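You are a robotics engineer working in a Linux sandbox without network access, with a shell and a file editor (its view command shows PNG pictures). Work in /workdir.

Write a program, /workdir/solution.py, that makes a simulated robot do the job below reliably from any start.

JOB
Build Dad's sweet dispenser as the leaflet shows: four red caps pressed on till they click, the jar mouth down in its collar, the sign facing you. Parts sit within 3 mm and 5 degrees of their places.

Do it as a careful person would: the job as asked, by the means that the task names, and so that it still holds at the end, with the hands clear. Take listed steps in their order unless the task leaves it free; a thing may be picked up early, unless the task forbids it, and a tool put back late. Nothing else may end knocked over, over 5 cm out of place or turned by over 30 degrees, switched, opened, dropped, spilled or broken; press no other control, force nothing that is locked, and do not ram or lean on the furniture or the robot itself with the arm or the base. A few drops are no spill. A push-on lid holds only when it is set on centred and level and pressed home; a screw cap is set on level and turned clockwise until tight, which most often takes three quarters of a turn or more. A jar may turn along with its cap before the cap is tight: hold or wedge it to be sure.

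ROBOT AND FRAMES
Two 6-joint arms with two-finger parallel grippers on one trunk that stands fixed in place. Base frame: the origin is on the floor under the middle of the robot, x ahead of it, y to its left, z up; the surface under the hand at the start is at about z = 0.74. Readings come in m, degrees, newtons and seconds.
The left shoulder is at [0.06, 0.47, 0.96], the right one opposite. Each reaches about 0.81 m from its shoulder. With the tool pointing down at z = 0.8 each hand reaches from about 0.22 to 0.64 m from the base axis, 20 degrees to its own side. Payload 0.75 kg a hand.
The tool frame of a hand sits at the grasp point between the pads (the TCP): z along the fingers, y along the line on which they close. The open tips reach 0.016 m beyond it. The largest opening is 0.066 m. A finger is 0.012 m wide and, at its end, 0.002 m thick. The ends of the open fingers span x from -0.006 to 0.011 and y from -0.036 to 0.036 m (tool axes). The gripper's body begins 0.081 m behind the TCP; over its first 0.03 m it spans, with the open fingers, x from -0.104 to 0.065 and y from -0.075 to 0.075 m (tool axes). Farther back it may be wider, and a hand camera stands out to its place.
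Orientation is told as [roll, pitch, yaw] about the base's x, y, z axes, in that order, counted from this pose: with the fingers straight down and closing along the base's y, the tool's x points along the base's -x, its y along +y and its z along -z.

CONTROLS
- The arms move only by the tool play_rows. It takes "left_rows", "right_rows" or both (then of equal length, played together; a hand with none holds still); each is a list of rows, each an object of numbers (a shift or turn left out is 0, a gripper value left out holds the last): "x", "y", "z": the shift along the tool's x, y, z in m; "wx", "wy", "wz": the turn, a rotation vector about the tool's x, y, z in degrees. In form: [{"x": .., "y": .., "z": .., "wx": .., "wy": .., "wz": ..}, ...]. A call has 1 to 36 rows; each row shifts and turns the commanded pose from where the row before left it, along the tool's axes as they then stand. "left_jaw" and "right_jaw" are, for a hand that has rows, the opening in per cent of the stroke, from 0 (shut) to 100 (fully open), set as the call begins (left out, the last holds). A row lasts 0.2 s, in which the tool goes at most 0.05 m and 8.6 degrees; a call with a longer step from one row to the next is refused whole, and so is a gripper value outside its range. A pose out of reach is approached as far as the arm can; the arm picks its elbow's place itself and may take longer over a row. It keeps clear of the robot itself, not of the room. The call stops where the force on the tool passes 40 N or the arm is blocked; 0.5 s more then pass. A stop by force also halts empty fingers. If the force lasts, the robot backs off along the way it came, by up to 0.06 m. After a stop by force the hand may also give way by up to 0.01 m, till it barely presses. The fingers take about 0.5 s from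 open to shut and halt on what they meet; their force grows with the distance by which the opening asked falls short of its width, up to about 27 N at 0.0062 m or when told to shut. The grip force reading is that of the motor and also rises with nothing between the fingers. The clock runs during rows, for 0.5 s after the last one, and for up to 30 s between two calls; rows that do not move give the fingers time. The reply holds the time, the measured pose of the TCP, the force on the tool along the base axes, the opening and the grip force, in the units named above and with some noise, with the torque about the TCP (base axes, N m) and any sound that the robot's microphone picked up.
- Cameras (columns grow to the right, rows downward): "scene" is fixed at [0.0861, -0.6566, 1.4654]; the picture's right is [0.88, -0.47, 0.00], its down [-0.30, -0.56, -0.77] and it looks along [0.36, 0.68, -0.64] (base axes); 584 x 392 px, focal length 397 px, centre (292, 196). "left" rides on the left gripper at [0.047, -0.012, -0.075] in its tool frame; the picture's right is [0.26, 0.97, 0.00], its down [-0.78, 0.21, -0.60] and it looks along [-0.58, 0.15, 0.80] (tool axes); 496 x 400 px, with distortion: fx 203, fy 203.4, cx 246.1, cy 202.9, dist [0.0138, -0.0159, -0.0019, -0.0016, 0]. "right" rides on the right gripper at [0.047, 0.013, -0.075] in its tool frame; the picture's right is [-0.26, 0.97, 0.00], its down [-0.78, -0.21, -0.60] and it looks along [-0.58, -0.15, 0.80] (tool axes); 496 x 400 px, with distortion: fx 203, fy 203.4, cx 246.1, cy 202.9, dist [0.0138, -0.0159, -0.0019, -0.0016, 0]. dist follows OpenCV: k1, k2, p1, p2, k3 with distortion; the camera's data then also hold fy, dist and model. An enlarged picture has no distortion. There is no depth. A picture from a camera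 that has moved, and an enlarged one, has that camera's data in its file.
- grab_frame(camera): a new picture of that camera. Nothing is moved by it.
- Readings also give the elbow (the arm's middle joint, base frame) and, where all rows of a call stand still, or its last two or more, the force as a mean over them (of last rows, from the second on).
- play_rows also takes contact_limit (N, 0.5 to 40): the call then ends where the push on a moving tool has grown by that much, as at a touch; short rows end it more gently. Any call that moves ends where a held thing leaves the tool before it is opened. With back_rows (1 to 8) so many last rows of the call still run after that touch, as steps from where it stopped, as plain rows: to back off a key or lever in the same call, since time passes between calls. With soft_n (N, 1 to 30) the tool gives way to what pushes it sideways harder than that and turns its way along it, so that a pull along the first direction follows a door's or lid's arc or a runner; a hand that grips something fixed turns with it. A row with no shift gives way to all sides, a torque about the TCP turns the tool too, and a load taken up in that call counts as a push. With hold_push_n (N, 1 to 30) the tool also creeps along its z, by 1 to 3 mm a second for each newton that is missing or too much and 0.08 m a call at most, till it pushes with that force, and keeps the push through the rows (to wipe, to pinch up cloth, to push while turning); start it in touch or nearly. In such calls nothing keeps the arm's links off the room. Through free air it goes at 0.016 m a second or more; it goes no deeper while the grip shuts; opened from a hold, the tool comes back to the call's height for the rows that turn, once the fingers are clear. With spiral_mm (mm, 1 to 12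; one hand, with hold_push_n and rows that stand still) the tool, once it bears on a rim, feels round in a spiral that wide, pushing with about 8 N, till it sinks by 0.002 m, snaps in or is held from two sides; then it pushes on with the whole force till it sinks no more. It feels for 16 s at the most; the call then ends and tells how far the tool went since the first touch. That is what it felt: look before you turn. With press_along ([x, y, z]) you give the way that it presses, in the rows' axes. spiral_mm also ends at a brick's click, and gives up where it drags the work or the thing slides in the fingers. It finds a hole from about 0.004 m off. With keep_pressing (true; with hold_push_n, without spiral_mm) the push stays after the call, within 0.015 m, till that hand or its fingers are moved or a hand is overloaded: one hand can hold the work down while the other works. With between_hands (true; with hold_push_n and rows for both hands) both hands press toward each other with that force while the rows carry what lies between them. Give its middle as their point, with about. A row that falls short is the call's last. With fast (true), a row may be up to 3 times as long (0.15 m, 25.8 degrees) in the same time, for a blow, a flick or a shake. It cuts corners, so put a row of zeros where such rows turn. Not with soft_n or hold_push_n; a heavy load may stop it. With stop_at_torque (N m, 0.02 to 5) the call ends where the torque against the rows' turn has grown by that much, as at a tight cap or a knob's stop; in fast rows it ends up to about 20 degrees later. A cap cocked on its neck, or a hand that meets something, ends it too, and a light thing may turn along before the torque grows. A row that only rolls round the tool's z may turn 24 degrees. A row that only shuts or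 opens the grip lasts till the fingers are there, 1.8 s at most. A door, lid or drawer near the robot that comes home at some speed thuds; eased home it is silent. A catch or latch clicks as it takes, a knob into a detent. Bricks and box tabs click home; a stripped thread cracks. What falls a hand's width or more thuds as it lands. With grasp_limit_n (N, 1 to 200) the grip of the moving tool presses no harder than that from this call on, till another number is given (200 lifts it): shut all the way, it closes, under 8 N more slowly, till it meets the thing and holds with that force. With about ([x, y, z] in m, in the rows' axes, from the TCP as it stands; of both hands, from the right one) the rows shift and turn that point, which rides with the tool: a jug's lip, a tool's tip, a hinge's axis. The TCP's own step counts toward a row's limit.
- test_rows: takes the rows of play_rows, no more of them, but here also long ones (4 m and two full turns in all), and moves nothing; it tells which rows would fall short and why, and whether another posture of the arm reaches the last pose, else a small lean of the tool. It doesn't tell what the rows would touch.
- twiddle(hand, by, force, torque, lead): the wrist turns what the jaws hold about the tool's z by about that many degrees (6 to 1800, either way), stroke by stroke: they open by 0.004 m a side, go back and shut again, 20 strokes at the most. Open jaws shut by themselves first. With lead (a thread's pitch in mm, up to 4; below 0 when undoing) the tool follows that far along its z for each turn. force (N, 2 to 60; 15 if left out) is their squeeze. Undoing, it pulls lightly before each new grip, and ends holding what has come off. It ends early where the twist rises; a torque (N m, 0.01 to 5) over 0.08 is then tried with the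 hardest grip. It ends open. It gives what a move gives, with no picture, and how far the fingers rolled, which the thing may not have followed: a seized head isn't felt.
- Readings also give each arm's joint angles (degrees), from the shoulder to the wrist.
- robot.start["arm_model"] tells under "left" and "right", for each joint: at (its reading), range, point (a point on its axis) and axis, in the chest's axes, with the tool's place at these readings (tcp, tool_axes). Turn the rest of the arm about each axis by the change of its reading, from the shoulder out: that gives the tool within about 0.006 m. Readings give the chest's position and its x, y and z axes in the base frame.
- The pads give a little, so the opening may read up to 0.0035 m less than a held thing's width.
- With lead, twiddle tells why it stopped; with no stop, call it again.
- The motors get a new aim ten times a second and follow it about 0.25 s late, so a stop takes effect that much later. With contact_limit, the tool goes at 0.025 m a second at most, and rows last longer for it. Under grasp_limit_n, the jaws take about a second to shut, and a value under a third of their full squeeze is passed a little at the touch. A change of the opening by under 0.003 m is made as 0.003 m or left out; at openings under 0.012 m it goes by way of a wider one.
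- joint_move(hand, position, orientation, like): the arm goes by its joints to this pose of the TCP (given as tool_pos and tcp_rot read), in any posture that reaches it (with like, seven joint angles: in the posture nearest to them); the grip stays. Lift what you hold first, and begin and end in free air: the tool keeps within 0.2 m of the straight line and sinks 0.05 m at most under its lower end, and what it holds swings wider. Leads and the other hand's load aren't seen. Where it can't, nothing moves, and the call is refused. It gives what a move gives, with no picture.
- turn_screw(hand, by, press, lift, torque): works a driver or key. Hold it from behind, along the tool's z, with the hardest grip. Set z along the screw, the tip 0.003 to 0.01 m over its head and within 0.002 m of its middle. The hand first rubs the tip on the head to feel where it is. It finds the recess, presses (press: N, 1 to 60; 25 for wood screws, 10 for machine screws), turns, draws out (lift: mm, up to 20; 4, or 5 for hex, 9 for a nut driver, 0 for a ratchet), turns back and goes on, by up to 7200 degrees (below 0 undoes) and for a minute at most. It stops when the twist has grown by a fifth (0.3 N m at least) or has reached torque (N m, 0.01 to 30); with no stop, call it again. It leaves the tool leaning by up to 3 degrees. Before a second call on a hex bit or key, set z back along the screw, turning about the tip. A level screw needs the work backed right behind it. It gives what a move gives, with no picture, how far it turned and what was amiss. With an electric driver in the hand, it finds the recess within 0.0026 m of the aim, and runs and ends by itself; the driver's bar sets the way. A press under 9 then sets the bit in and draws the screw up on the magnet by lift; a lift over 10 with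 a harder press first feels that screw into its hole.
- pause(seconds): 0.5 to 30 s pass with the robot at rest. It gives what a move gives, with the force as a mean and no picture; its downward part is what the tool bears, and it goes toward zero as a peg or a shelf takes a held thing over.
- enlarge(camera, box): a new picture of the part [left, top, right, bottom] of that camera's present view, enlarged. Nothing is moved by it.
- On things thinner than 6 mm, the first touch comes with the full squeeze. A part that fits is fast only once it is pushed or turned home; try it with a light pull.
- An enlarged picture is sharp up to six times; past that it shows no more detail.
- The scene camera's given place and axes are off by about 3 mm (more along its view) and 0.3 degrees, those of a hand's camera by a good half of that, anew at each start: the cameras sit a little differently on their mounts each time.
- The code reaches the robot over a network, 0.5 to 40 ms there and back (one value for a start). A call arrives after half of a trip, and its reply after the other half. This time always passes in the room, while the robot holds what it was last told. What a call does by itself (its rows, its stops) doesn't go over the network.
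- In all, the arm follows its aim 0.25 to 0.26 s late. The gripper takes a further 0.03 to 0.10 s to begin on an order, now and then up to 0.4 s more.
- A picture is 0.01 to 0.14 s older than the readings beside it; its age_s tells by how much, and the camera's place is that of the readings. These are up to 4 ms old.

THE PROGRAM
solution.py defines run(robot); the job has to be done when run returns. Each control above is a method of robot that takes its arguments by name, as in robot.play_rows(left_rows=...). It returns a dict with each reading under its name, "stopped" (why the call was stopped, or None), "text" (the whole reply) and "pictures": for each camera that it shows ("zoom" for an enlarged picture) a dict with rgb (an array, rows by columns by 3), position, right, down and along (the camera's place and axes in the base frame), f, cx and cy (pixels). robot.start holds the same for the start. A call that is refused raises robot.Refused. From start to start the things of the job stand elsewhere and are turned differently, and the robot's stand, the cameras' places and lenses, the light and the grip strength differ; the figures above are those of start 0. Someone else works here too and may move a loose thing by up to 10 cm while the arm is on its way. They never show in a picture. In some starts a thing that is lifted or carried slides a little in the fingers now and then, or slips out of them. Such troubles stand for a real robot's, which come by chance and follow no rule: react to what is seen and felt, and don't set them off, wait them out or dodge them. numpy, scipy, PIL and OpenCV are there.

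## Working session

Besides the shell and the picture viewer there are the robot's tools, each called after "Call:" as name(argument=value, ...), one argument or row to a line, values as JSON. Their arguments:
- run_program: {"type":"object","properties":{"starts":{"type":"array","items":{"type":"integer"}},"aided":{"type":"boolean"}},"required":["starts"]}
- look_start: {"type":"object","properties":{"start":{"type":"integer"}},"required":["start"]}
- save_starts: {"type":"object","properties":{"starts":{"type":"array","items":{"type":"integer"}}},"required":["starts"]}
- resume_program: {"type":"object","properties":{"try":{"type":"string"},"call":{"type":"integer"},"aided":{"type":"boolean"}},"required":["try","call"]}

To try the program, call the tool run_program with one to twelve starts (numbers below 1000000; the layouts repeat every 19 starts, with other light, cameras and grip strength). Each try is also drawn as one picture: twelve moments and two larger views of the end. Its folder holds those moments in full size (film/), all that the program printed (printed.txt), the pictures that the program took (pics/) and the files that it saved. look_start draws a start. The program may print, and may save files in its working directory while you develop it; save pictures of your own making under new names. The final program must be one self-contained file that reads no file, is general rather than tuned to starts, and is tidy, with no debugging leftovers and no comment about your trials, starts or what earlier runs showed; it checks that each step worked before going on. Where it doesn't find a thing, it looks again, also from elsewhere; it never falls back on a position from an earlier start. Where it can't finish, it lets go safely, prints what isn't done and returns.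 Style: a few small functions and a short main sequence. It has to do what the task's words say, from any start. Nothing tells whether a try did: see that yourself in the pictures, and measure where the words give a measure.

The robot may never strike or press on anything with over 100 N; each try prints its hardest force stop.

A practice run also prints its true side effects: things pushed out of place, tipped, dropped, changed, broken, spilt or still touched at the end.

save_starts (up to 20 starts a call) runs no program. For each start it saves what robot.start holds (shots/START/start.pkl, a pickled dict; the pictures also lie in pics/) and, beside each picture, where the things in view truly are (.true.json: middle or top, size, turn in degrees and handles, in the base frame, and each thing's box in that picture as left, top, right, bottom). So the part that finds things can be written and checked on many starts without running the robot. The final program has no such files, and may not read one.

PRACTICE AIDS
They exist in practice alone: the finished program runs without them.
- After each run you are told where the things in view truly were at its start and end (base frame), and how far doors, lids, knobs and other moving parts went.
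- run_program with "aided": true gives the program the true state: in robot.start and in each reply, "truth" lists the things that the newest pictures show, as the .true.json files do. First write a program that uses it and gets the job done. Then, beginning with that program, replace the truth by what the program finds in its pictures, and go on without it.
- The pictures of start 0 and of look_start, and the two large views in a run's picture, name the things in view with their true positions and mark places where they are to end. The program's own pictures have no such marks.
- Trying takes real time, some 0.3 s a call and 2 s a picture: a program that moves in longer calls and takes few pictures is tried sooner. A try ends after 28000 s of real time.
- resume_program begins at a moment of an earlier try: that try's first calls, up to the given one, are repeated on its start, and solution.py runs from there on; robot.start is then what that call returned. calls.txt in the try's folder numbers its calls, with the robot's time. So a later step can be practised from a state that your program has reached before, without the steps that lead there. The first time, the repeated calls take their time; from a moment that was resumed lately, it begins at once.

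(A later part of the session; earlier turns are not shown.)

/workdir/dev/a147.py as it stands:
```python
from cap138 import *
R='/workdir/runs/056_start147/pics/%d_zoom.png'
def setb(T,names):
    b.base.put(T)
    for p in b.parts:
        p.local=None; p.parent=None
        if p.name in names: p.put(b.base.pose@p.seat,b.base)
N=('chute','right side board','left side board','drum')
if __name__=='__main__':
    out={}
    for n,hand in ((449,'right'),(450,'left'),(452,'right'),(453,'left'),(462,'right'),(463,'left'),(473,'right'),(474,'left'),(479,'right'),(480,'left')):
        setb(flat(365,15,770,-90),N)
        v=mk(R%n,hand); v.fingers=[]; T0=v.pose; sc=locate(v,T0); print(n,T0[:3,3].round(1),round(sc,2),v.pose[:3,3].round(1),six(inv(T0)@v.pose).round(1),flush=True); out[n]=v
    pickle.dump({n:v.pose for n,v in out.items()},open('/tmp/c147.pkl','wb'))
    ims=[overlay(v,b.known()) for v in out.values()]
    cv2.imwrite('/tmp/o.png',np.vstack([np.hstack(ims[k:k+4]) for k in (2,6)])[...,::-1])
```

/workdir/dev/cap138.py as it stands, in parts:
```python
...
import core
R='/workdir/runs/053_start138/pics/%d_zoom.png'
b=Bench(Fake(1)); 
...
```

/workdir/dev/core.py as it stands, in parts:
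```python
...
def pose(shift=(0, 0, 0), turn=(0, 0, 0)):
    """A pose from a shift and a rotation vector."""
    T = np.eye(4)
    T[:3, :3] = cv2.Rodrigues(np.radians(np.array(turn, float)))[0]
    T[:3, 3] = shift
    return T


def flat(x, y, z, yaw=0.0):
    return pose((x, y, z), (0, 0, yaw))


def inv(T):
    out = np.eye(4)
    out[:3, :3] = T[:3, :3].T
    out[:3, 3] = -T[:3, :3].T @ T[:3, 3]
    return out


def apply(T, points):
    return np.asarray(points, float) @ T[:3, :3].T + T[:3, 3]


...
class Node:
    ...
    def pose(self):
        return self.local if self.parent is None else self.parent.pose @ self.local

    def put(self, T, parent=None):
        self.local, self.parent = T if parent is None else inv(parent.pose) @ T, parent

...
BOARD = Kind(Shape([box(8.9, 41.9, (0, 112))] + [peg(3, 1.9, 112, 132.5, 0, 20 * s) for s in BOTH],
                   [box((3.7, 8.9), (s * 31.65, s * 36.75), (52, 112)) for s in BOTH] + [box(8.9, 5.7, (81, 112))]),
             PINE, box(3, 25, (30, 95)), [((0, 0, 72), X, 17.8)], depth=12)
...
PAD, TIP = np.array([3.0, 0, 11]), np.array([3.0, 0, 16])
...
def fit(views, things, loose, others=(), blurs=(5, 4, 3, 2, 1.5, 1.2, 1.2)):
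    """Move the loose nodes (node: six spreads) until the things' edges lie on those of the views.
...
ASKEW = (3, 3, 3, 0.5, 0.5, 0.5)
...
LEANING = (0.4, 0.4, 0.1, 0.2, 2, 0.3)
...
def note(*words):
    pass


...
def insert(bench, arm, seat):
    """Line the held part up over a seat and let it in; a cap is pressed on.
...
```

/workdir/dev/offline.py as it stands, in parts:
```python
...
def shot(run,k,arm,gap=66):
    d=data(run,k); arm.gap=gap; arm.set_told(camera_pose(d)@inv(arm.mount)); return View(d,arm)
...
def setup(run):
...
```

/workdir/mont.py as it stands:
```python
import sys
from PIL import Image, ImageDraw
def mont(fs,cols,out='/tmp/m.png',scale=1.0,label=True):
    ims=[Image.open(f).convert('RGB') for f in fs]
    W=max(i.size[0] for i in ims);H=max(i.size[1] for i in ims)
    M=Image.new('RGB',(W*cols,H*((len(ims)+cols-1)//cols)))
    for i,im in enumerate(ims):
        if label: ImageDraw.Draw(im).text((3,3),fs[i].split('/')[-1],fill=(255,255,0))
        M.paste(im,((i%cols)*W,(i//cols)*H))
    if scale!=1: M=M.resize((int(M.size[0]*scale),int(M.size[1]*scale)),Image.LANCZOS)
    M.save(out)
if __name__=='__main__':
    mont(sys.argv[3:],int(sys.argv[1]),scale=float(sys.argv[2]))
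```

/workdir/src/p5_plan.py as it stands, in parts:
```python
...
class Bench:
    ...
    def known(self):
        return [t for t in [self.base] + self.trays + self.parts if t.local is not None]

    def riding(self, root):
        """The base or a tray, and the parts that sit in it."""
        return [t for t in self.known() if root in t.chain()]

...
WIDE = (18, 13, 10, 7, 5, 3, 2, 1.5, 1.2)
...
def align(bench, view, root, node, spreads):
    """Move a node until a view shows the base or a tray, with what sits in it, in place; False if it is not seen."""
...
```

```bash
cd /workdir; cp solution.py solution_066.py; rm -rf src_bak_066; cp -r src src_bak_066; grep -c "note(" solution.py; head -12 solution.py
```

```text
0
"""Builds the sweet dispenser of the leaflet with two arms and their hand cameras.

Lengths are in mm and angles in degrees; a pose is a 4 x 4 matrix. Every part has an edge model
that is found and tracked in the pictures. The oak base also serves to calibrate the arms.
"""
import itertools
import re

import cv2
import numpy as np
from scipy.optimize import least_squares
from scipy.spatial import ConvexHull
```

Call:
run_program(
  starts=[182,183,184,185,186,187,188,189,190,191,192,193],
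)

```text
start 182: the program ran to its end; ended at 1687 s after 892 calls; force stops 0; side effects: none; picture: runs/066_start182/film.png
truly, at the start (base frame, m): oak dispenser base middle [0.458, -0.021, 0.759], turned 79.0 degrees; sweet chute middle [0.496, 0.178, 0.765], turned -89.0 degrees; grooved side board middle [0.494, 0.293, 0.816], turned -89.0 degrees; grooved side board middle [0.494, 0.363, 0.816], turned -89.0 degrees; dosing drum middle [0.35, 0.209, 0.773], turned -89.0 degrees; dispenser panel middle [0.53, -0.32, 0.78], turned -90.0 degrees; collared top plate middle [0.35, -0.24, 0.759], turned -90.0 degrees; upturned glass jar middle [0.343, -0.339, 0.793], turned -40.0 degrees; sweet dish middle [0.366, 0.367, 0.755], turned -70.0 degrees; chalkboard sign middle [0.53, -0.228, 0.773], turned -90.0 degrees; dowel cap middle [0.46, -0.212, 0.754], turned -90.0 degrees; dowel cap middle [0.413, -0.379, 0.754], turned 141.0 degrees; dowel cap middle [0.46, -0.272, 0.754], turned -90.0 degrees; dowel cap middle [0.459, -0.371, 0.754], turned -73.0 degrees; fittings tray middle [0.425, -0.32, 0.751], turned -90.0 degrees; woodwork tray middle [0.425, 0.262, 0.759], turned -89.0 degrees
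truly, at the end (base frame, m): oak dispenser base middle [0.365, -0.004, 0.759], turned -90.0 degrees; sweet chute middle [0.39, -0.004, 0.789], turned -90.0 degrees; grooved side board middle [0.39, -0.038, 0.824], turned 90.0 degrees; grooved side board middle [0.39, 0.03, 0.824], turned -90.0 degrees; dosing drum middle [0.39, -0.011, 0.844], turned -90.0 degrees; acrylic pane middle [0.356, -0.004, 0.84], turned 90.0 degrees; collared top plate middle [0.39, -0.005, 0.883], turned 90.0 degrees; upturned glass jar middle [0.389, -0.005, 0.929], turned 90.0 degrees; sweet dish middle [0.314, -0.003, 0.774], turned -114.0 degrees; chalkboard sign middle [0.302, -0.069, 0.783], turned -90.0 degrees; dowel cap middle [0.41, -0.038, 0.89], turned 60.0 degrees; dowel cap middle [0.37, 0.03, 0.89], turned 63.0 degrees; dowel cap middle [0.37, -0.038, 0.89], turned 30.0 degrees; dowel cap middle [0.41, 0.03, 0.89], turned 78.0 degrees; fittings tray middle [0.425, -0.32, 0.751], turned -90.0 degrees; woodwork tray middle [0.425, 0.262, 0.759], turned -89.0 degrees
The dispenser is built.

start 183: the program ran to its end; ended at 925 s after 471 calls; force stops 0; side effects: none; picture: runs/066_start183/film.png
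truly, at the start (base frame, m): oak dispenser base middle [0.514, 0.015, 0.759], turned -94.0 degrees; sweet chute middle [0.495, 0.225, 0.765], turned -90.0 degrees; grooved side board middle [0.495, 0.34, 0.816], turned -90.0 degrees; grooved side board middle [0.495, 0.41, 0.816], turned -90.0 degrees; dosing drum middle [0.349, 0.257, 0.773], turned -90.0 degrees; dispenser panel middle [0.524, -0.275, 0.78], turned -89.0 degrees; acrylic pane middle [0.526, -0.367, 0.78], turned -89.0 degrees; collared top plate middle [0.335, -0.23, 0.759], turned 86.0 degrees; upturned glass jar middle [0.304, -0.333, 0.793], turned -69.0 degrees; sweet dish middle [0.35, 0.405, 0.755], turned -90.0 degrees; chalkboard sign middle [0.523, -0.183, 0.773], turned -89.0 degrees; dowel cap middle [0.452, -0.169, 0.754], turned -89.0 degrees; dowel cap middle [0.44, -0.285, 0.754], turned -62.0 degrees; dowel cap middle [0.453, -0.229, 0.754], turned -89.0 degrees; dowel cap middle [0.387, -0.306, 0.754], turned -75.0 degrees; fittings tray middle [0.419, -0.277, 0.751], turned -89.0 degrees
truly, at the end (base frame, m): oak dispenser base middle [0.36, 0.017, 0.759], turned -90.0 degrees; sweet chute middle [0.385, 0.016, 0.789], turned -90.0 degrees; grooved side board middle [0.385, 0.054, 0.824], turned -90.0 degrees; grooved side board middle [0.385, -0.019, 0.824], turned 90.0 degrees; dosing drum middle [0.385, 0.008, 0.845], turned -91.0 degrees; dispenser panel middle [0.524, -0.275, 0.78], turned -89.0 degrees; acrylic pane middle [0.351, 0.018, 0.837], turned 90.0 degrees; collared top plate middle [0.335, -0.23, 0.759], turned 86.0 degrees; upturned glass jar middle [0.304, -0.333, 0.793], turned -69.0 degrees; sweet dish middle [0.348, 0.405, 0.755], turned -90.0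 degrees; chalkboard sign middle [0.523, -0.184, 0.773], turned -89.0 degrees; dowel cap middle [0.452, -0.169, 0.754], turned -89.0 degrees; dowel cap middle [0.44, -0.285, 0.754], turned -62.0 degrees; dowel cap middle [0.453, -0.229, 0.754], turned -89.0 degrees; dowel cap middle [0.387, -0.306, 0.754], turned -75.0 degrees; woodwork tray middle [0.422, 0.309, 0.759], turned -90.0 degrees
Mishap: the base is not where it was
Mishap: the acrylic pane forces the side boards apart
Mishap: no grip takes the acrylic pane to its place
Mishap: no grip takes the acrylic pane to its place
Mishap: the fingers missed the acrylic pane
Mishap: the fingers missed the acrylic pane
Mishap: the fingers missed the acrylic pane
Mishap: the fingers missed the acrylic pane
Stopped: the fingers missed the acrylic pane
Not in place: acrylic pane, back panel, top plate, cap 1, cap 2, cap 3, cap 4, jar, dish, sign

start 184: the program ran to its end; ended at 1850 s after 951 calls; force stops 0; side effects: none; picture: runs/066_start184/film.png
truly, at the start (base frame, m): oak dispenser base middle [0.519, 0.018, 0.759], turned -76.0 degrees; sweet chute middle [0.546, 0.23, 0.765], turned -90.0 degrees; grooved side board middle [0.546, 0.345, 0.816], turned -90.0 degrees; grooved side board middle [0.545, 0.415, 0.816], turned -90.0 degrees; dosing drum middle [0.4, 0.262, 0.773], turned -90.0 degrees; dispenser panel middle [0.58, -0.27, 0.78], turned -90.0 degrees; acrylic pane middle [0.58, -0.362, 0.78], turned -90.0 degrees; collared top plate middle [0.425, -0.217, 0.759], turned -136.0 degrees; upturned glass jar middle [0.358, -0.377, 0.793], turned -109.0 degrees; sweet dish middle [0.434, 0.393, 0.755], turned 18.0 degrees; chalkboard sign middle [0.58, -0.178,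 0.773], turned -90.0 degrees; dowel cap middle [0.51, -0.162, 0.754], turned -90.0 degrees; dowel cap middle [0.435, -0.367, 0.754], turned 148.0 degrees; dowel cap middle [0.51, -0.222, 0.754], turned -90.0 degrees; dowel cap middle [0.478, -0.338, 0.754], turned -23.0 degrees; fittings tray middle [0.475, -0.27, 0.751], turned -90.0 degrees
truly, at the end (base frame, m): oak dispenser base middle [0.37, 0.013, 0.759], turned -89.0 degrees; sweet chute middle [0.395, 0.013, 0.789], turned -89.0 degrees; grooved side board middle [0.394, 0.047, 0.824], turned -89.0 degrees; grooved side board middle [0.396, -0.02, 0.824], turned 91.0 degrees; dosing drum middle [0.395, 0.006, 0.844], turned -89.0 degrees; acrylic pane middle [0.361, 0.013, 0.84], turned -89.0 degrees; collared top plate middle [0.396, 0.014, 0.883], turned 91.0 degrees; upturned glass jar middle [0.397, 0.013, 0.929], turned -179.0 degrees; sweet dish middle [0.319, 0.011, 0.774], turned -73.0 degrees; chalkboard sign middle [0.309, -0.054, 0.783], turned -90.0 degrees; dowel cap middle [0.376, -0.021, 0.89], turned -27.0 degrees; dowel cap middle [0.416, -0.02, 0.89], turned 76.0 degrees; dowel cap middle [0.374, 0.047, 0.89], turned 151.0 degrees; dowel cap middle [0.414, 0.048, 0.89], turned 175.0 degrees; woodwork tray middle [0.474, 0.314, 0.759], turned -90.0 degrees
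The dispenser is built.

start 185: the program ran to its end; ended at 1662 s after 837 calls; force stops 0; side effects: none; picture: runs/066_start185/film.png
truly, at the start (base frame, m): oak dispenser base middle [0.414, -0.008, 0.759], turned -171.0 degrees; sweet chute middle [0.447, 0.175, 0.765], turned -89.0 degrees; grooved side board middle [0.446, 0.29, 0.816], turned -89.0 degrees; grooved side board middle [0.446, 0.36, 0.816], turned -89.0 degrees; dosing drum middle [0.301, 0.206, 0.773], turned -89.0 degrees; dispenser panel middle [0.48, -0.32, 0.78], turned -90.0 degrees; acrylic pane middle [0.48, -0.412, 0.78], turned -90.0 degrees; collared top plate middle [0.3, -0.24, 0.759], turned -90.0 degrees; upturned glass jar middle [0.314, -0.44, 0.793], turned 1.0 degrees; sweet dish middle [0.288, 0.329, 0.755], turned 9.0 degrees; chalkboard sign middle [0.48, -0.228, 0.773], turned -90.0 degrees; dowel cap middle [0.41, -0.212, 0.754], turned -90.0 degrees; dowel cap middle [0.376, -0.392, 0.754], turned -114.0 degrees; dowel cap middle [0.41, -0.272, 0.754], turned -90.0 degrees; dowel cap middle [0.372, -0.329, 0.754], turned 36.0 degrees; woodwork tray middle [0.377, 0.26, 0.759], turned -89.0 degrees
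truly, at the end (base frame, m): oak dispenser base middle [0.357, -0.001, 0.759], turned -91.0 degrees; sweet chute middle [0.381, -0.001, 0.789], turned -91.0 degrees; grooved side board middle [0.382, 0.033, 0.824], turned -91.0 degrees; grooved side board middle [0.381, -0.035, 0.824], turned 89.0 degrees; dosing drum middle [0.382, -0.01, 0.844], turned -91.0 degrees; acrylic pane middle [0.348, -0.001, 0.84], turned 89.0 degrees; collared top plate middle [0.382, -0.001, 0.883], turned 89.0 degrees; upturned glass jar middle [0.381, -0.002, 0.929], turned -92.0 degrees; sweet dish middle [0.307, -0.001, 0.774], turned -64.0 degrees; chalkboard sign middle [0.294, -0.066, 0.783], turned -91.0 degrees; dowel cap middle [0.361, -0.035, 0.89], turned 46.0 degrees; dowel cap middle [0.402, 0.032, 0.89], turned 33.0 degrees; dowel cap middle [0.401, -0.036, 0.89], turned 88.0 degrees; dowel cap middle [0.362, 0.033, 0.89], turned -102.0 degrees; fittings tray middle [0.375, -0.32, 0.751], turned -90.0 degrees; woodwork tray middle [0.377, 0.26, 0.759], turned -89.0 degrees
The dispenser is built.

start 186: the program ran to its end; ended at 1302 s after 619 calls; force stops 0; side effects: none; picture: runs/066_start186/film.png
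truly, at the start (base frame, m): oak dispenser base middle [0.516, 0.011, 0.759], turned 15.0 degrees; sweet chute middle [0.545, 0.225, 0.765], turned -90.0 degrees; grooved side board middle [0.545, 0.34, 0.816], turned -90.0 degrees; grooved side board middle [0.545, 0.41, 0.816], turned -90.0 degrees; dosing drum middle [0.399, 0.257, 0.773], turned -90.0 degrees; dispenser panel middle [0.577, -0.282, 0.78], turned -94.0 degrees; acrylic pane middle [0.57, -0.374, 0.78], turned -94.0 degrees; collared top plate middle [0.403, -0.19, 0.759], turned -94.0 degrees; upturned glass jar middle [0.397, -0.275, 0.793], turned -4.0 degrees; sweet dish middle [0.419, 0.377, 0.755], turned -20.0 degrees; chalkboard sign middle [0.583, -0.19, 0.773], turned -94.0 degrees; dowel cap middle [0.514, -0.169, 0.754], turned -94.0 degrees; dowel cap middle [0.462, -0.299, 0.754], turned -12.0 degrees; dowel cap middle [0.51, -0.229, 0.754], turned -94.0 degrees; dowel cap middle [0.506, -0.289, 0.754], turned -94.0 degrees; fittings tray middle [0.472, -0.275, 0.751], turned -94.0 degrees
truly, at the end (base frame, m): oak dispenser base middle [0.362, 0.004, 0.759], turned -93.0 degrees; sweet chute middle [0.387, 0.002, 0.789], turned -93.0 degrees; grooved side board middle [0.389, 0.039, 0.824], turned -93.0 degrees; grooved side board middle [0.385, -0.031, 0.824], turned 87.0 degrees; dosing drum middle [0.386, -0.002, 0.844], turned -93.0 degrees; dispenser panel middle [0.42, 0.001, 0.84], turned -93.0 degrees; acrylic pane middle [0.353, 0.005, 0.84], turned 86.0 degrees; collared top plate middle [0.403, -0.19, 0.759], turned -94.0 degrees; upturned glass jar middle [0.397, -0.275, 0.793], turned -4.0 degrees; sweet dish middle [0.42, 0.377, 0.755], turned -20.0 degrees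; chalkboard sign middle [0.583, -0.19, 0.773], turned -94.0 degrees; dowel cap middle [0.514, -0.169, 0.754], turned -94.0 degrees; dowel cap middle [0.462, -0.299, 0.754], turned -12.0 degrees; dowel cap middle [0.51, -0.229, 0.754], turned -94.0 degrees; dowel cap middle [0.506, -0.289, 0.754], turned -94.0 degrees; woodwork tray middle [0.477, 0.31, 0.759], turned -90.0 degrees
Mishap: the back panel forces the side boards apart
Mishap: no grip takes the back panel to its place
Mishap: no grip takes the back panel to its place
Mishap: no grip takes the back panel to its place
Mishap: no grip takes the back panel to its place
Mishap: no grip takes the back panel to its place
Mishap: no grip takes the back panel to its place
Stopped: no grip takes the back panel to its place
Not in place: back panel, top plate, cap 1, cap 2, cap 3, cap 4, jar, dish, sign

start 187: the program ran to its end; ended at 1566 s after 837 calls; force stops 0; side effects: none; picture: runs/066_start187/film.png
truly, at the start (base frame, m): oak dispenser base middle [0.492, 0.011, 0.759], turned -92.0 degrees; sweet chute middle [0.495, 0.225, 0.765], turned -90.0 degrees; grooved side board middle [0.495, 0.34, 0.816], turned -90.0 degrees; grooved side board middle [0.495, 0.41, 0.816], turned -90.0 degrees; dosing drum middle [0.349, 0.258, 0.773], turned -90.0 degrees; dispenser panel middle [0.53, -0.27, 0.78], turned -90.0 degrees; acrylic pane middle [0.53, -0.362, 0.78], turned -90.0 degrees; collared top plate middle [0.35, -0.19, 0.759], turned -90.0 degrees; upturned glass jar middle [0.327, -0.37, 0.793], turned -62.0 degrees; sweet dish middle [0.368, 0.402, 0.755], turned -63.0 degrees; chalkboard sign middle [0.53, -0.178, 0.773], turned -90.0 degrees; dowel cap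 middle [0.46, -0.162, 0.754], turned -90.0 degrees; dowel cap middle [0.417, -0.271, 0.754], turned -55.0 degrees; dowel cap middle [0.46, -0.222, 0.754], turned -90.0 degrees; dowel cap middle [0.421, -0.362, 0.754], turned -57.0 degrees; fittings tray middle [0.425, -0.27, 0.751], turned -90.0 degrees
truly, at the end (base frame, m): oak dispenser base middle [0.368, 0.021, 0.759], turned -90.0 degrees; sweet chute middle [0.394, 0.021, 0.789], turned -90.0 degrees; grooved side board middle [0.393, 0.055, 0.824], turned -90.0 degrees; grooved side board middle [0.393, -0.013, 0.824], turned 90.0 degrees; dosing drum middle [0.393, 0.014, 0.844], turned -90.0 degrees; acrylic pane middle [0.359, 0.021, 0.84], turned 90.0 degrees; collared top plate middle [0.392, 0.021, 0.883], turned -90.0 degrees; upturned glass jar middle [0.391, 0.021, 0.929], turned -90.0 degrees; sweet dish middle [0.316, 0.021, 0.774], turned -107.0 degrees; chalkboard sign middle [0.306, -0.045, 0.783], turned -90.0 degrees; dowel cap middle [0.373, -0.013, 0.89], turned 177.0 degrees; dowel cap middle [0.373, 0.055, 0.89], turned 170.0 degrees; dowel cap middle [0.413, -0.013, 0.89], turned -135.0 degrees; dowel cap middle [0.413, 0.055, 0.89], turned 110.0 degrees; woodwork tray middle [0.424, 0.31, 0.759], turned -90.0 degrees; fittings tray middle [0.425, -0.27, 0.751], turned -90.0 degrees
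Mishap: the base is not where it was
The dispenser is built.

start 188: the program ran to its end; ended at 1580 s after 853 calls; force stops 0; side effects: none; picture: runs/066_start188/film.png
truly, at the start (base frame, m): oak dispenser base middle [0.557, -0.095, 0.759], turned -92.0 degrees; sweet chute middle [0.545, 0.125, 0.765], turned -90.0 degrees; grooved side board middle [0.545, 0.24, 0.816], turned -90.0 degrees; grooved side board middle [0.545, 0.31, 0.816], turned -90.0 degrees; dosing drum middle [0.399, 0.158, 0.773], turned -90.0 degrees; dispenser panel middle [0.576, -0.37, 0.78], turned -91.0 degrees; acrylic pane middle [0.575, -0.462, 0.78], turned -91.0 degrees; collared top plate middle [0.398, -0.287, 0.759], turned -91.0 degrees; upturned glass jar middle [0.385, -0.442, 0.793], turned -91.0 degrees; sweet dish middle [0.42, 0.29, 0.755], turned 16.0 degrees; chalkboard sign middle [0.578, -0.278, 0.773], turned -91.0 degrees; dowel cap middle [0.508, -0.261, 0.754], turned -91.0 degrees; dowel cap middle [0.481, -0.453, 0.754], turned -58.0 degrees; dowel cap middle [0.507, -0.321, 0.754], turned -91.0 degrees; dowel cap middle [0.437, -0.45, 0.754], turned 71.0 degrees; fittings tray middle [0.471, -0.369, 0.751], turned -91.0 degrees
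truly, at the end (base frame, m): oak dispenser base middle [0.356, -0.052, 0.759], turned -90.0 degrees; sweet chute middle [0.381, -0.051, 0.789], turned -90.0 degrees; grooved side board middle [0.381, -0.018, 0.824], turned -90.0 degrees; grooved side board middle [0.381, -0.086, 0.824], turned 90.0 degrees; dosing drum middle [0.381, -0.06, 0.844], turned -90.0 degrees; acrylic pane middle [0.347, -0.052, 0.84], turned 90.0 degrees; collared top plate middle [0.381, -0.052, 0.883], turned 89.0 degrees; upturned glass jar middle [0.381, -0.051, 0.929], turned 179.0 degrees; sweet dish middle [0.305, -0.052, 0.774], turned 89.0 degrees; chalkboard sign middle [0.294, -0.118, 0.783], turned -90.0 degrees; dowel cap middle [0.361, -0.018, 0.89], turned 115.0 degrees; dowel cap middle [0.401, -0.017, 0.89], turned -148.0 degrees; dowel cap middle [0.361, -0.086, 0.89], turned 74.0 degrees; dowel cap middle [0.401, -0.085, 0.89], turned 24.0 degrees; fittings tray middle [0.47, -0.369, 0.751], turned -91.0 degrees
The dispenser is built.

start 189: the program ran to its end; ended at 1721 s after 931 calls; force stops 0; side effects: none; picture: runs/066_start189/film.png
truly, at the start (base frame, m): oak dispenser base middle [0.544, -0.026, 0.759], turned 77.0 degrees; sweet chute middle [0.545, 0.175, 0.765], turned -90.0 degrees; grooved side board middle [0.545, 0.29, 0.816], turned -90.0 degrees; grooved side board middle [0.545, 0.36, 0.816], turned -90.0 degrees; dosing drum middle [0.399, 0.208, 0.773], turned -90.0 degrees; dispenser panel middle [0.58, -0.32, 0.78], turned -90.0 degrees; acrylic pane middle [0.58, -0.412, 0.78], turned -90.0 degrees; collared top plate middle [0.399, -0.279, 0.759], turned -139.0 degrees; upturned glass jar middle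 [0.36, -0.39, 0.793], turned -180.0 degrees; sweet dish middle [0.425, 0.329, 0.755], turned -30.0 degrees; chalkboard sign middle [0.58, -0.228, 0.773], turned -90.0 degrees; dowel cap middle [0.51, -0.212, 0.754], turned -90.0 degrees; dowel cap middle [0.51, -0.392, 0.754], turned -90.0 degrees; dowel cap middle [0.51, -0.272, 0.754], turned -90.0 degrees; dowel cap middle [0.494, -0.353, 0.754], turned 150.0 degrees; fittings tray middle [0.475, -0.32, 0.751], turned -90.0 degrees
truly, at the end (base frame, m): oak dispenser base middle [0.368, -0.007, 0.759], turned -90.0 degrees; sweet chute middle [0.393, -0.008, 0.789], turned -90.0 degrees; grooved side board middle [0.393, -0.041, 0.824], turned 90.0 degrees; grooved side board middle [0.393, 0.027, 0.824], turned -90.0 degrees; dosing drum middle [0.393, -0.014, 0.844], turned -90.0 degrees; acrylic pane middle [0.36, -0.007, 0.84], turned 90.0 degrees; collared top plate middle [0.393, -0.007, 0.883], turned 90.0 degrees; upturned glass jar middle [0.392, -0.006, 0.929], turned 2.0 degrees; sweet dish middle [0.318, -0.008, 0.774], turned 45.0 degrees; chalkboard sign middle [0.305, -0.073, 0.783], turned -90.0 degrees; dowel cap middle [0.373, -0.041, 0.89], turned -61.0 degrees; dowel cap middle [0.413, -0.041, 0.89], turned -180.0 degrees; dowel cap middle [0.373, 0.027, 0.89], turned 149.0 degrees; dowel cap middle [0.413, 0.027, 0.89], turned 45.0 degrees; fittings tray middle [0.474, -0.32, 0.751], turned -90.0 degrees
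Mishap: the right arm was stopped: stopped in row 7 (right hand): the held thing left the tool; the commanded pose is now the measured one
Mishap: the base does not stand as planned
The dispenser is built.

start 190: the program ran to its end; ended at 1691 s after 876 calls; force stops 0; side effects: none; picture: runs/066_start190/film.png
truly, at the start (base frame, m): oak dispenser base middle [0.556, 0.034, 0.759], turned -95.0 degrees; sweet chute middle [0.545, 0.225, 0.765], turned -90.0 degrees; grooved side board middle [0.545, 0.34, 0.816], turned -90.0 degrees; grooved side board middle [0.545, 0.41, 0.816], turned -90.0 degrees; dosing drum middle [0.399, 0.257, 0.773], turned -90.0 degrees; dispenser panel middle [0.57, -0.27, 0.78], turned -91.0 degrees; acrylic pane middle [0.567, -0.362, 0.78], turned -91.0 degrees; collared top plate middle [0.385, -0.237, 0.759], turned -4.0 degrees; upturned glass jar middle [0.375, -0.371, 0.793], turned 89.0 degrees; sweet dish middle [0.382, 0.488, 0.749], turned -94.0 degrees; chalkboard sign middle [0.572, -0.178, 0.773], turned -91.0 degrees; dowel cap middle [0.502, -0.16, 0.754], turned -91.0 degrees; dowel cap middle [0.457, -0.304, 0.754], turned 67.0 degrees; dowel cap middle [0.501, -0.22, 0.754], turned -91.0 degrees; dowel cap middle [0.476, -0.352, 0.754], turned 119.0 degrees; woodwork tray middle [0.475, 0.31, 0.759], turned -90.0 degrees
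truly, at the end (base frame, m): oak dispenser base middle [0.369, 0.013, 0.759], turned -89.0 degrees; sweet chute middle [0.394, 0.013, 0.789], turned -89.0 degrees; grooved side board middle [0.393, 0.047, 0.824], turned -89.0 degrees; grooved side board middle [0.394, -0.021, 0.824], turned 91.0 degrees; dosing drum middle [0.394, 0.006, 0.844], turned -90.0 degrees; acrylic pane middle [0.36, 0.013, 0.84], turned -89.0 degrees; collared top plate middle [0.393, 0.013, 0.883], turned 90.0 degrees; upturned glass jar middle [0.391, 0.013, 0.929], turned -89.0 degrees; sweet dish middle [0.317, 0.012, 0.774], turned 11.0 degrees; chalkboard sign middle [0.308, -0.054, 0.783], turned -89.0 degrees; dowel cap middle [0.414, -0.02, 0.89], turned 13.0 degrees; dowel cap middle [0.413, 0.047, 0.89], turned -123.0 degrees; dowel cap middle [0.374, -0.021, 0.89], turned -46.0 degrees; dowel cap middle [0.373, 0.047, 0.89], turned -16.0 degrees; woodwork tray middle [0.474, 0.31, 0.759], turned -90.0 degrees
Mishap: the cap 1 is not where it was
The dispenser is built.

start 191: the program ran to its end; ended at 1739 s after 917 calls; force stops 0; side effects: none; picture: runs/066_start191/film.png
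truly, at the start (base frame, m): oak dispenser base middle [0.553, 0.0, 0.759], turned -90.0 degrees; sweet chute middle [0.545, 0.225, 0.765], turned -90.0 degrees; grooved side board middle [0.545, 0.34, 0.816], turned -90.0 degrees; grooved side board middle [0.545, 0.41, 0.816], turned -90.0 degrees; dosing drum middle [0.399, 0.257, 0.773], turned -90.0 degrees; dispenser panel middle [0.58, -0.27, 0.78], turned -90.0 degrees; acrylic pane middle [0.58, -0.362, 0.78], turned -90.0 degrees; collared top plate middle [0.402, -0.218, 0.759], turned 30.0 degrees; upturned glass jar middle [0.419, -0.362, 0.793], turned -16.0 degrees; sweet dish middle [0.383, 0.409, 0.755], turned -122.0 degrees; chalkboard sign middle [0.58, -0.178, 0.773], turned -90.0 degrees; dowel cap middle [0.51, -0.162, 0.754], turned -90.0 degrees; dowel cap middle [0.483, -0.322, 0.754], turned -179.0 degrees; dowel cap middle [0.51, -0.222, 0.754], turned -90.0 degrees; dowel cap middle [0.51, -0.282, 0.754], turned -90.0 degrees; woodwork tray middle [0.475, 0.31, 0.759], turned -90.0 degrees
truly, at the end (base frame, m): oak dispenser base middle [0.359, 0.014, 0.759], turned -90.0 degrees; sweet chute middle [0.385, 0.014, 0.789], turned -90.0 degrees; grooved side board middle [0.384, -0.02, 0.824], turned 90.0 degrees; grooved side board middle [0.384, 0.048, 0.824], turned -90.0 degrees; dosing drum middle [0.384, 0.007, 0.844], turned -90.0 degrees; acrylic pane middle [0.35, 0.014, 0.84], turned -90.0 degrees; collared top plate middle [0.385, 0.014, 0.883], turned -90.0 degrees; upturned glass jar middle [0.384, 0.013, 0.929], turned 90.0 degrees; sweet dish middle [0.308, 0.014, 0.774], turned 7.0 degrees; chalkboard sign middle [0.297, -0.052, 0.783], turned -90.0 degrees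; dowel cap middle [0.364, -0.02, 0.89], turned -45.0 degrees; dowel cap middle [0.364, 0.048, 0.89], turned 45.0 degrees; dowel cap middle [0.404, -0.02, 0.89], turned 29.0 degrees; dowel cap middle [0.404, 0.048, 0.89], turned 59.0 degrees
Mishap: the right arm was stopped: stopped in row 6 (right hand): the held thing left the tool; the commanded pose is now the measured one
Mishap: the base does not stand as planned
Mishap: the dish is not where it was
The dispenser is built.

start 192: the program ran to its end; ended at 1537 s after 804 calls; force stops 0; side effects: none; picture: runs/066_start192/film.png
truly, at the start (base frame, m): oak dispenser base middle [0.479, -0.019, 0.759], turned -100.0 degrees; sweet chute middle [0.497, 0.184, 0.765], turned -90.0 degrees; grooved side board middle [0.496, 0.299, 0.816], turned -90.0 degrees; grooved side board middle [0.496, 0.369, 0.816], turned -90.0 degrees; dosing drum middle [0.351, 0.216, 0.773], turned -90.0 degrees; dispenser panel middle [0.528, -0.329, 0.78], turned -93.0 degrees; acrylic pane middle [0.523, -0.421, 0.78], turned -93.0 degrees; collared top plate middle [0.365, -0.25, 0.759], turned -73.0 degrees; upturned glass jar middle [0.323, -0.439, 0.793], turned 107.0 degrees; sweet dish middle [0.332, 0.445, 0.749], turned -95.0 degrees; chalkboard sign middle [0.532, -0.237, 0.773], turned -93.0 degrees; dowel cap middle [0.463, -0.218, 0.754], turned -93.0 degrees; dowel cap middle [0.431, -0.351, 0.754], turned -120.0 degrees; dowel cap middle [0.46, -0.278, 0.754], turned -93.0 degrees; dowel cap middle [0.391, -0.383, 0.754], turned 55.0 degrees; woodwork tray middle [0.426, 0.269, 0.759], turned -90.0 degrees
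truly, at the end (base frame, m): oak dispenser base middle [0.371, -0.001, 0.759], turned -92.0 degrees; sweet chute middle [0.397, -0.003, 0.789], turned -92.0 degrees; grooved side board middle [0.397, 0.032, 0.824], turned -92.0 degrees; grooved side board middle [0.395, -0.036, 0.824], turned 88.0 degrees; dosing drum middle [0.396, -0.008, 0.844], turned -92.0 degrees; acrylic pane middle [0.362, -0.001, 0.84], turned 88.0 degrees; collared top plate middle [0.395, -0.001, 0.883], turned 88.0 degrees; upturned glass jar middle [0.395, 0.0, 0.929], turned 89.0 degrees; sweet dish middle [0.32, 0.0, 0.774], turned -6.0 degrees; chalkboard sign middle [0.307, -0.066, 0.783], turned -92.0 degrees; dowel cap middle [0.375, -0.036, 0.89], turned 143.0 degrees; dowel cap middle [0.417, 0.031, 0.89], turned 130.0 degrees; dowel cap middle [0.377, 0.033, 0.89], turned 140.0 degrees; dowel cap middle [0.415, -0.037, 0.89], turned -84.0 degrees; fittings tray middle [0.423, -0.324, 0.751], turned -93.0 degrees; woodwork tray middle [0.426, 0.268, 0.759], turned -90.0 degrees
Mishap: the base is not where it was
The dispenser is built.

start 193: the program ran to its end; ended at 1674 s after 887 calls; force stops 0; side effects: none; picture: runs/066_start193/film.png
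truly, at the start (base frame, m): oak dispenser base middle [0.537, -0.095, 0.759], turned -92.0 degrees; sweet chute middle [0.545, 0.125, 0.765], turned -90.0 degrees; grooved side board middle [0.545, 0.24, 0.816], turned -90.0 degrees; grooved side board middle [0.545, 0.31, 0.816], turned -90.0 degrees; dosing drum middle [0.399, 0.157, 0.773], turned -90.0 degrees; dispenser panel middle [0.58, -0.37, 0.78], turned -90.0 degrees; acrylic pane middle [0.58, -0.462, 0.78], turned -90.0 degrees; collared top plate middle [0.422, -0.326, 0.759], turned -56.0 degrees; upturned glass jar middle [0.396, -0.43, 0.793], turned -84.0 degrees; sweet dish middle [0.446, 0.327, 0.755], turned 37.0 degrees; chalkboard sign middle [0.58, -0.278, 0.773], turned -90.0 degrees; dowel cap middle [0.51, -0.262, 0.754], turned -90.0 degrees; dowel cap middle [0.453, -0.419, 0.754], turned 13.0 degrees; dowel cap middle [0.51, -0.322, 0.754], turned -90.0 degrees; dowel cap middle [0.51, -0.382, 0.754], turned -90.0 degrees; fittings tray middle [0.475, -0.37, 0.751], turned -90.0 degrees
truly, at the end (base frame, m): oak dispenser base middle [0.365, -0.053, 0.759], turned -90.0 degrees; sweet chute middle [0.39, -0.053, 0.789], turned -89.0 degrees; grooved side board middle [0.39, -0.087, 0.824], turned 90.0 degrees; grooved side board middle [0.39, -0.019, 0.824], turned -90.0 degrees; dosing drum middle [0.39, -0.061, 0.844], turned -89.0 degrees; acrylic pane middle [0.356, -0.053, 0.84], turned 91.0 degrees; collared top plate middle [0.391, -0.052, 0.883], turned 91.0 degrees; upturned glass jar middle [0.391, -0.053, 0.929], turned -90.0 degrees; sweet dish middle [0.314, -0.054, 0.774], turned 128.0 degrees; chalkboard sign middle [0.304, -0.12, 0.783], turned -90.0 degrees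; dowel cap middle [0.41, -0.087, 0.89], turned -136.0 degrees; dowel cap middle [0.37, -0.019, 0.89], turned -16.0 degrees; dowel cap middle [0.37, -0.087, 0.89], turned 163.0 degrees; dowel cap middle [0.41, -0.019, 0.89], turned -180.0 degrees; fittings tray middle [0.475, -0.37, 0.751], turned -90.0 degrees
Mishap: the left side board has not come up with the hand
The dispenser is built.
```

```bash
cd /workdir
for s in 183 186; do echo $s; ls runs/066_start$s/pics/*zoom.png | sed 's/.*\///; s/_zoom.png//' | tail -62 | tr '\n' ' '; echo; done; cat dev/a147d.py | head -40; (python3 -c "
import sys; sys.path.insert(0,'/workdir/dev')
from offline import *
setup('066_start183')" &  python3 -c "
import sys; sys.path.insert(0,'/workdir/dev')
from offline import *
setup('066_start186')"; wait) 2>&1 | tail -3
```

```text
183
198 206 207 213 214 217 225 228 229 231 232 249 250 254 255 269 270 280 281 286 287 291 299 302 303 305 306 317 318 336 337 342 343 347 354 358 359 361 362 363 364 375 376 387 388 389 390 395 396 419 421 423 426 428 431 434 436 438 441 459 479 497 
186
402 407 415 418 419 421 422 428 429 464 465 470 471 474 482 487 488 490 491 492 493 500 501 505 506 507 508 520 521 534 535 536 537 543 544 545 546 549 557 560 561 563 564 565 566 577 578 591 592 593 594 599 600 623 625 627 630 632 634 637 639 642 
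from a147 import *
from multiprocessing import Pool
cv2.setNumThreads(1)
def job(a):
    n,hand=a
    setb(flat(365,15,770,-90),N if n>330 else N[:3])
    v=mk(R%n,hand); v.fingers=[]; T0=v.pose
    locate(v,T0); P0=v.pose
    Rb,Lb=b.parts[1],b.parts[2]; things=[t for t in b.known()]
    res=[]
    for tr,tl in itertools.product((0,2,4),(0,2,4)):
        Rb.put(b.base.pose@Rb.seat@pose(turn=-Y*tr),b.base); Lb.put(b.base.pose@Lb.seat@pose(turn=-Y*tl),b.base)
        v.local=P0
        sp=(.4,.4,.1,.2,2,.3)
        fit([v],things,{v:(10,10,10,2,2,2)},b.known(),WIDE[2:])
        s=fit([v],things,{v:(10,10,10,2,2,2),Rb:sp,Lb:sp},b.known(),WIDE[2:])
        tops=[apply(inv(b.base.pose)@t.pose,(0,0,112))[0] for t in (Rb,Lb)]
        res.append((s,tops,v.local,Rb.local,Lb.local))
    res.sort(key=lambda r:-r[0])
    _,_,v.local,Rb.local,Lb.local=res[0]
    print(n,[(round(r[0],2),np.round(r[1],1)) for r in res[:3]],v.pose[:3,3].round(1),flush=True)
    return n,v.pose,Rb.local,Lb.local
if __name__=='__main__':
    out=Pool(2).map(job,[(n,'left') for n in (315,333,339,355,373,379,394,399,402,417,429,436)]+[(435,'right'),(338,'right')],1)
    pickle.dump(out,open('/tmp/d147.pkl','wb'))
    def __init__(s,n): s.start=pickle.load(open('/workdir/shots/%d/start.pkl'%n,'rb'))
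                                           ~~~~^^^^^^^^^^^^^^^^^^^^^^^^^^^^^^^^^^^^^^
FileNotFoundError: [Errno 2] No such file or directory: '/workdir/shots/183/start.pkl'
```

Call:
save_starts(
  starts=[183,186],
)

```text
shots/183: start.pkl, pics/000_scene.true.json, pics/000_right.true.json, pics/000_left.true.json
shots/186: start.pkl, pics/000_scene.true.json, pics/000_right.true.json, pics/000_left.true.json
```

```bash
cd /workdir; (python3 -c "
import sys; sys.path.insert(0,'/workdir/dev')
from offline import *
setup('066_start183')" &  python3 -c "
import sys; sys.path.insert(0,'/workdir/dev')
from offline import *
setup('066_start186')"; wait) 2>&1 | tail -3; python3 mont.py 4 0.75 runs/066_start183/pics/{363,375,387,395,364,376,388,396}_zoom.png runs/066_start186/pics/{565,577,591,599,566,578,592,600}_zoom.png
```

```text
next pic 74
next pic 73
```

View /tmp/m.png

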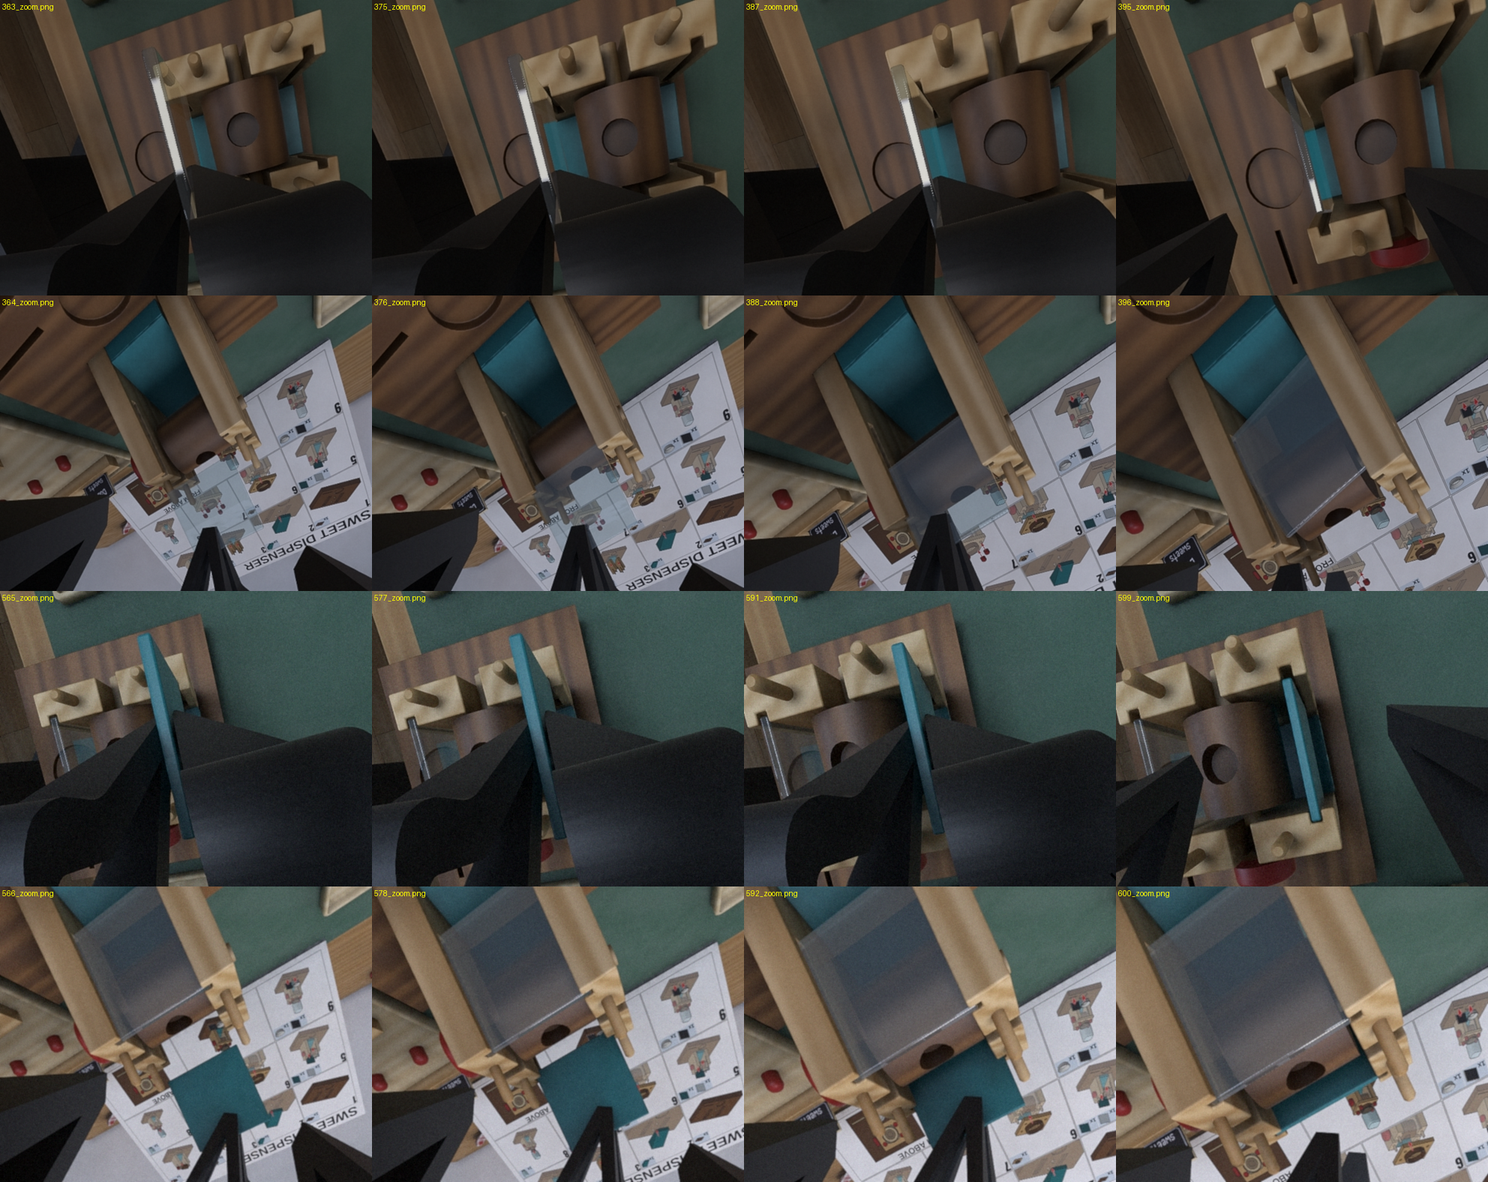

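```bash
cd /workdir; cat > dev/lean.py <<'EOF'
from offline import *
from multiprocessing import Pool
cv2.setNumThreads(1)
def tops(b,views):
    things=[t for t in b.riding(b.base) if not t.kind.clear]; boards=[t for t in things if t.kind is BOARD]; up={n:n.local for n in boards+views}; res=[]; askew=dict.fromkeys(views,ASKEW)
    for leans in ((0,0),(2.5,0),(0,2.5),(2,2)):
        for t,l in zip(boards,leans): t.local=t.local@pose(turn=-Y*l)
        fit(views,things,askew,b.known(),WIDE[2:]); s=fit(views,things,{**askew,**dict.fromkeys(boards,LEANING)},b.known(),WIDE[3:])
        res.append((round(s,2),[round(float(abs(apply(t.local,Z*112)[0])-34),1) for t in boards]))
        for n,l in up.items(): n.local=l
    return max(res)
def job(a):
    run,base,k=a; b,N=setup(run); b.base.put(flat(base[0]+7,base[1],770,base[2]))
    for p in b.parts[:4]: p.put(b.base.pose@p.seat,b.base)
    L,R=b.arms; shot(run,k+1,L); V=[shot(run,k,R,10),shot(run,k+1,L)]
    for v in V: align(b,v,b.base,v,(6,6,6,1,1,1))
    T=inv(b.base.pose)@R.pose
    return run[-3:],k,tops(b,V),apply(T,PAD).round(1),T[:3,2].round(2)
if __name__=='__main__':
    J=[('066_start183',(360,17,-90),k) for k in (358,363,375,387,389,395)]+[('066_start186',(362,4,-93),k) for k in (487,492,500,505,520,534,543,560,565,577,591,599)]
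    for r in Pool(2).map(job,J): print(*r)
EOF
cd dev; python3 lean.py; cd ..; grep -h "splay" runs/059*/log.txt runs/065*/log.txt | python3 -c "
import sys,numpy as np
o=[]
for l in sys.stdin:
    v=np.array(l.split('[')[1].split(']')[0].split(),float).reshape(-1,2); o.append(v[v[:,0].argmax(),1])
print(np.array(o))"
```

```text
183 358 (0.94, [0.4, -0.6]) [ 15.  -22.4 184.8] [-0.3  0.  -0.9]
183 363 (0.9, [0.4, -0.6]) [ 16.2  -6.4 158.7] [-0.3  0.  -0.9]
183 375 (0.9, [2.1, 1.1]) [ 14.9  -9.6 142.6] [-0.3 -0.  -0.9]
183 387 (0.88, [3.9, 0.6]) [ 14.2 -10.8 115.7] [-0.3  0.  -0.9]
183 389 (0.88, [3.9, 0.6]) [ 14.2 -10.8 115.6] [-0.3  0.  -0.9]
183 395 (0.86, [2.9, 6.2]) [ 20.6  -8.5 128.4] [-0.3  0.  -0.9]
186 487 (0.92, [-1.4, 1.5]) [ 13.9 -27.9 189.8] [-0.3  0.  -0.9]
186 492 (0.89, [-1.2, 1.1]) [ 12.5 -13.8 158. ] [-0.3 -0.  -0.9]
186 500 (0.73, [-1.0, 0.6]) [  9.5 -14.6 145.9] [-0.3 -0.  -0.9]
186 505 (0.9, [-1.3, 1.2]) [  8.9 -14.9 158.3] [-0.3  0.  -0.9]
186 520 (0.75, [0.3, -1.0]) [ 10.5 -16.8 140.4] [-0.3 -0.  -0.9]
186 534 (0.73, [2.1, 2.5]) [  8.6 -17.  115.7] [-0.3  0.  -0.9]
186 543 (0.7, [4.2, -1.2]) [ 13.6 -15.  126.4] [-0.3  0.  -0.9]
186 560 (0.77, [0.7, -0.5]) [ -4.4  67.5 194.5] [-0.5  0.  -0.9]
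186 565 (0.77, [0.3, -0.7]) [ -2.3  53.  161.1] [-0.5  0.  -0.9]
186 577 (0.72, [0.5, -0.4]) [ -5.   52.6 143.8] [-0.5 -0.  -0.9]
186 591 (0.64, [1.4, -0.5]) [ -5.2  52.6 117. ] [-0.5  0.  -0.9]
186 599 (0.63, [1.2, 3.0]) [ -0.4  49.8 126.9] [-0.5 -0.  -0.9]
[-0.4  0.2  0.4  0.2 -0.   0.1  0.3  0.1 -0.1 -0.3  0.1  0.5  0.1 -0.1
  0.3  0.3 -0.3  0.1  0.1  0.7  0.4  0.1 -0.1  0.   0.1 -0.  -0.   0.1
 -0.1  0.   1.   0.  -0.4  0.7  0.4  0.1 -0.3 -0.2 -0.2 -0.3  0.   0.3
  0.8  0.2  0.5  0.7  1.   0.4  0.4  0.1  0.1  0.   0.1 -0.1  0.2  0.8
  1. ]
```

```bash
cd /workdir; python3 mont.py 3 1.0 runs/066_start183/pics/{441,459,497}_zoom.png; grep -A62 "plan acrylic" runs/065_start166/log.txt | cut -c1-130 | grep "creep\|watch\|plan" | tail -26
```

```text
#429  watch 2 8.9 [ 0.2 -0.1 -0.8 -0.   1.2 -0. ] at [-4.  -5.5 70.8  0.1 -1.2 -0.4] rise 71.4
#429   creep 70.8 [-4.  -5.5 70.8  0.1 -1.2 -0.4]
#430   creep 66.5 [-1.7 -1.6 66.5  1.2 -1.4 -0.5]
#431   creep 63.4 [-0.9 -0.4 63.4  1.3 -1.3 -0.4]
#432   creep 60.6 [-0.6  2.  60.6  1.8 -1.2  0.3]
#433   creep 59.7 [ 0.3  1.  59.7  1.7 -1.3  0.3]
#434   creep 58.9 [ 0.3  1.  59.7  1.7 -1.3  0.3]
#435   creep 58.1 [ 1.4 -0.2 59.6  1.3 -1.3 -0.1]
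#436   creep 57.3 [ 0.9  0.3 58.3  1.3 -1.1  0. ]
#437   creep 56.5 [-0.4  0.6 57.1  1.4 -0.8  0.1]
#438   creep 55.7 [-0.1  0.3 57.1  1.3 -0.9  0. ]
#439   creep 54.9 [-0.1 -0.1 55.5  1.3 -0.8  0. ]
#441  watch 2 9.4 [-0.1  0.2 -0.2  0.2  0.8  0.2] at [ 0.6 -0.5 56.3  1.4 -1.8 -0.1] rise 57.2
#441   creep 56.3 [ 0.6 -0.5 56.3  1.4 -1.8 -0.1]
#442   creep 53.5 [ 1.7 -0.7 56.5  1.1 -1.9  0. ]
#443   creep 51.0 [ 0.3  0.  52.5  0.7 -1.4  0. ]
#444   creep 46.5 [-0.3  0.3 49.3  0.4 -1.2  0.1]
#445   creep 43.3 [ 0.4  0.1 45.1  0.3 -1.1 -0.2]
#446   creep 39.1 [-2.4  0.  39.8  0.2 -0.3  0. ]
#447   creep 34.1 [-0.7  0.1 34.3  0.  -0.2  0.1]
#448   creep 31.5 [ 0.2 -0.3 33.2 -0.1 -0.3  0.1]
#449   creep 30.3 [-1.3  0.1 30.3  0.   0.3 -0.1]
#450   creep 29.5 [ 1.1  0.1 31.1  0.1 -0.3 -0.1]
#451   creep 28.7 [-0.1  0.4 28.9 -0.1  0.2 -0. ]
#453  watch 2 8.9 [ 0.2 -0.2  0.3 -0.1 -0.9 -0.1] at [-0.4 -0.6 27.8 -0.3  0.9  0.2] rise 28.2
#463 plan back panel right True 3.6 [-19.1   0.   54.5 173.9   0.   46.6]
```

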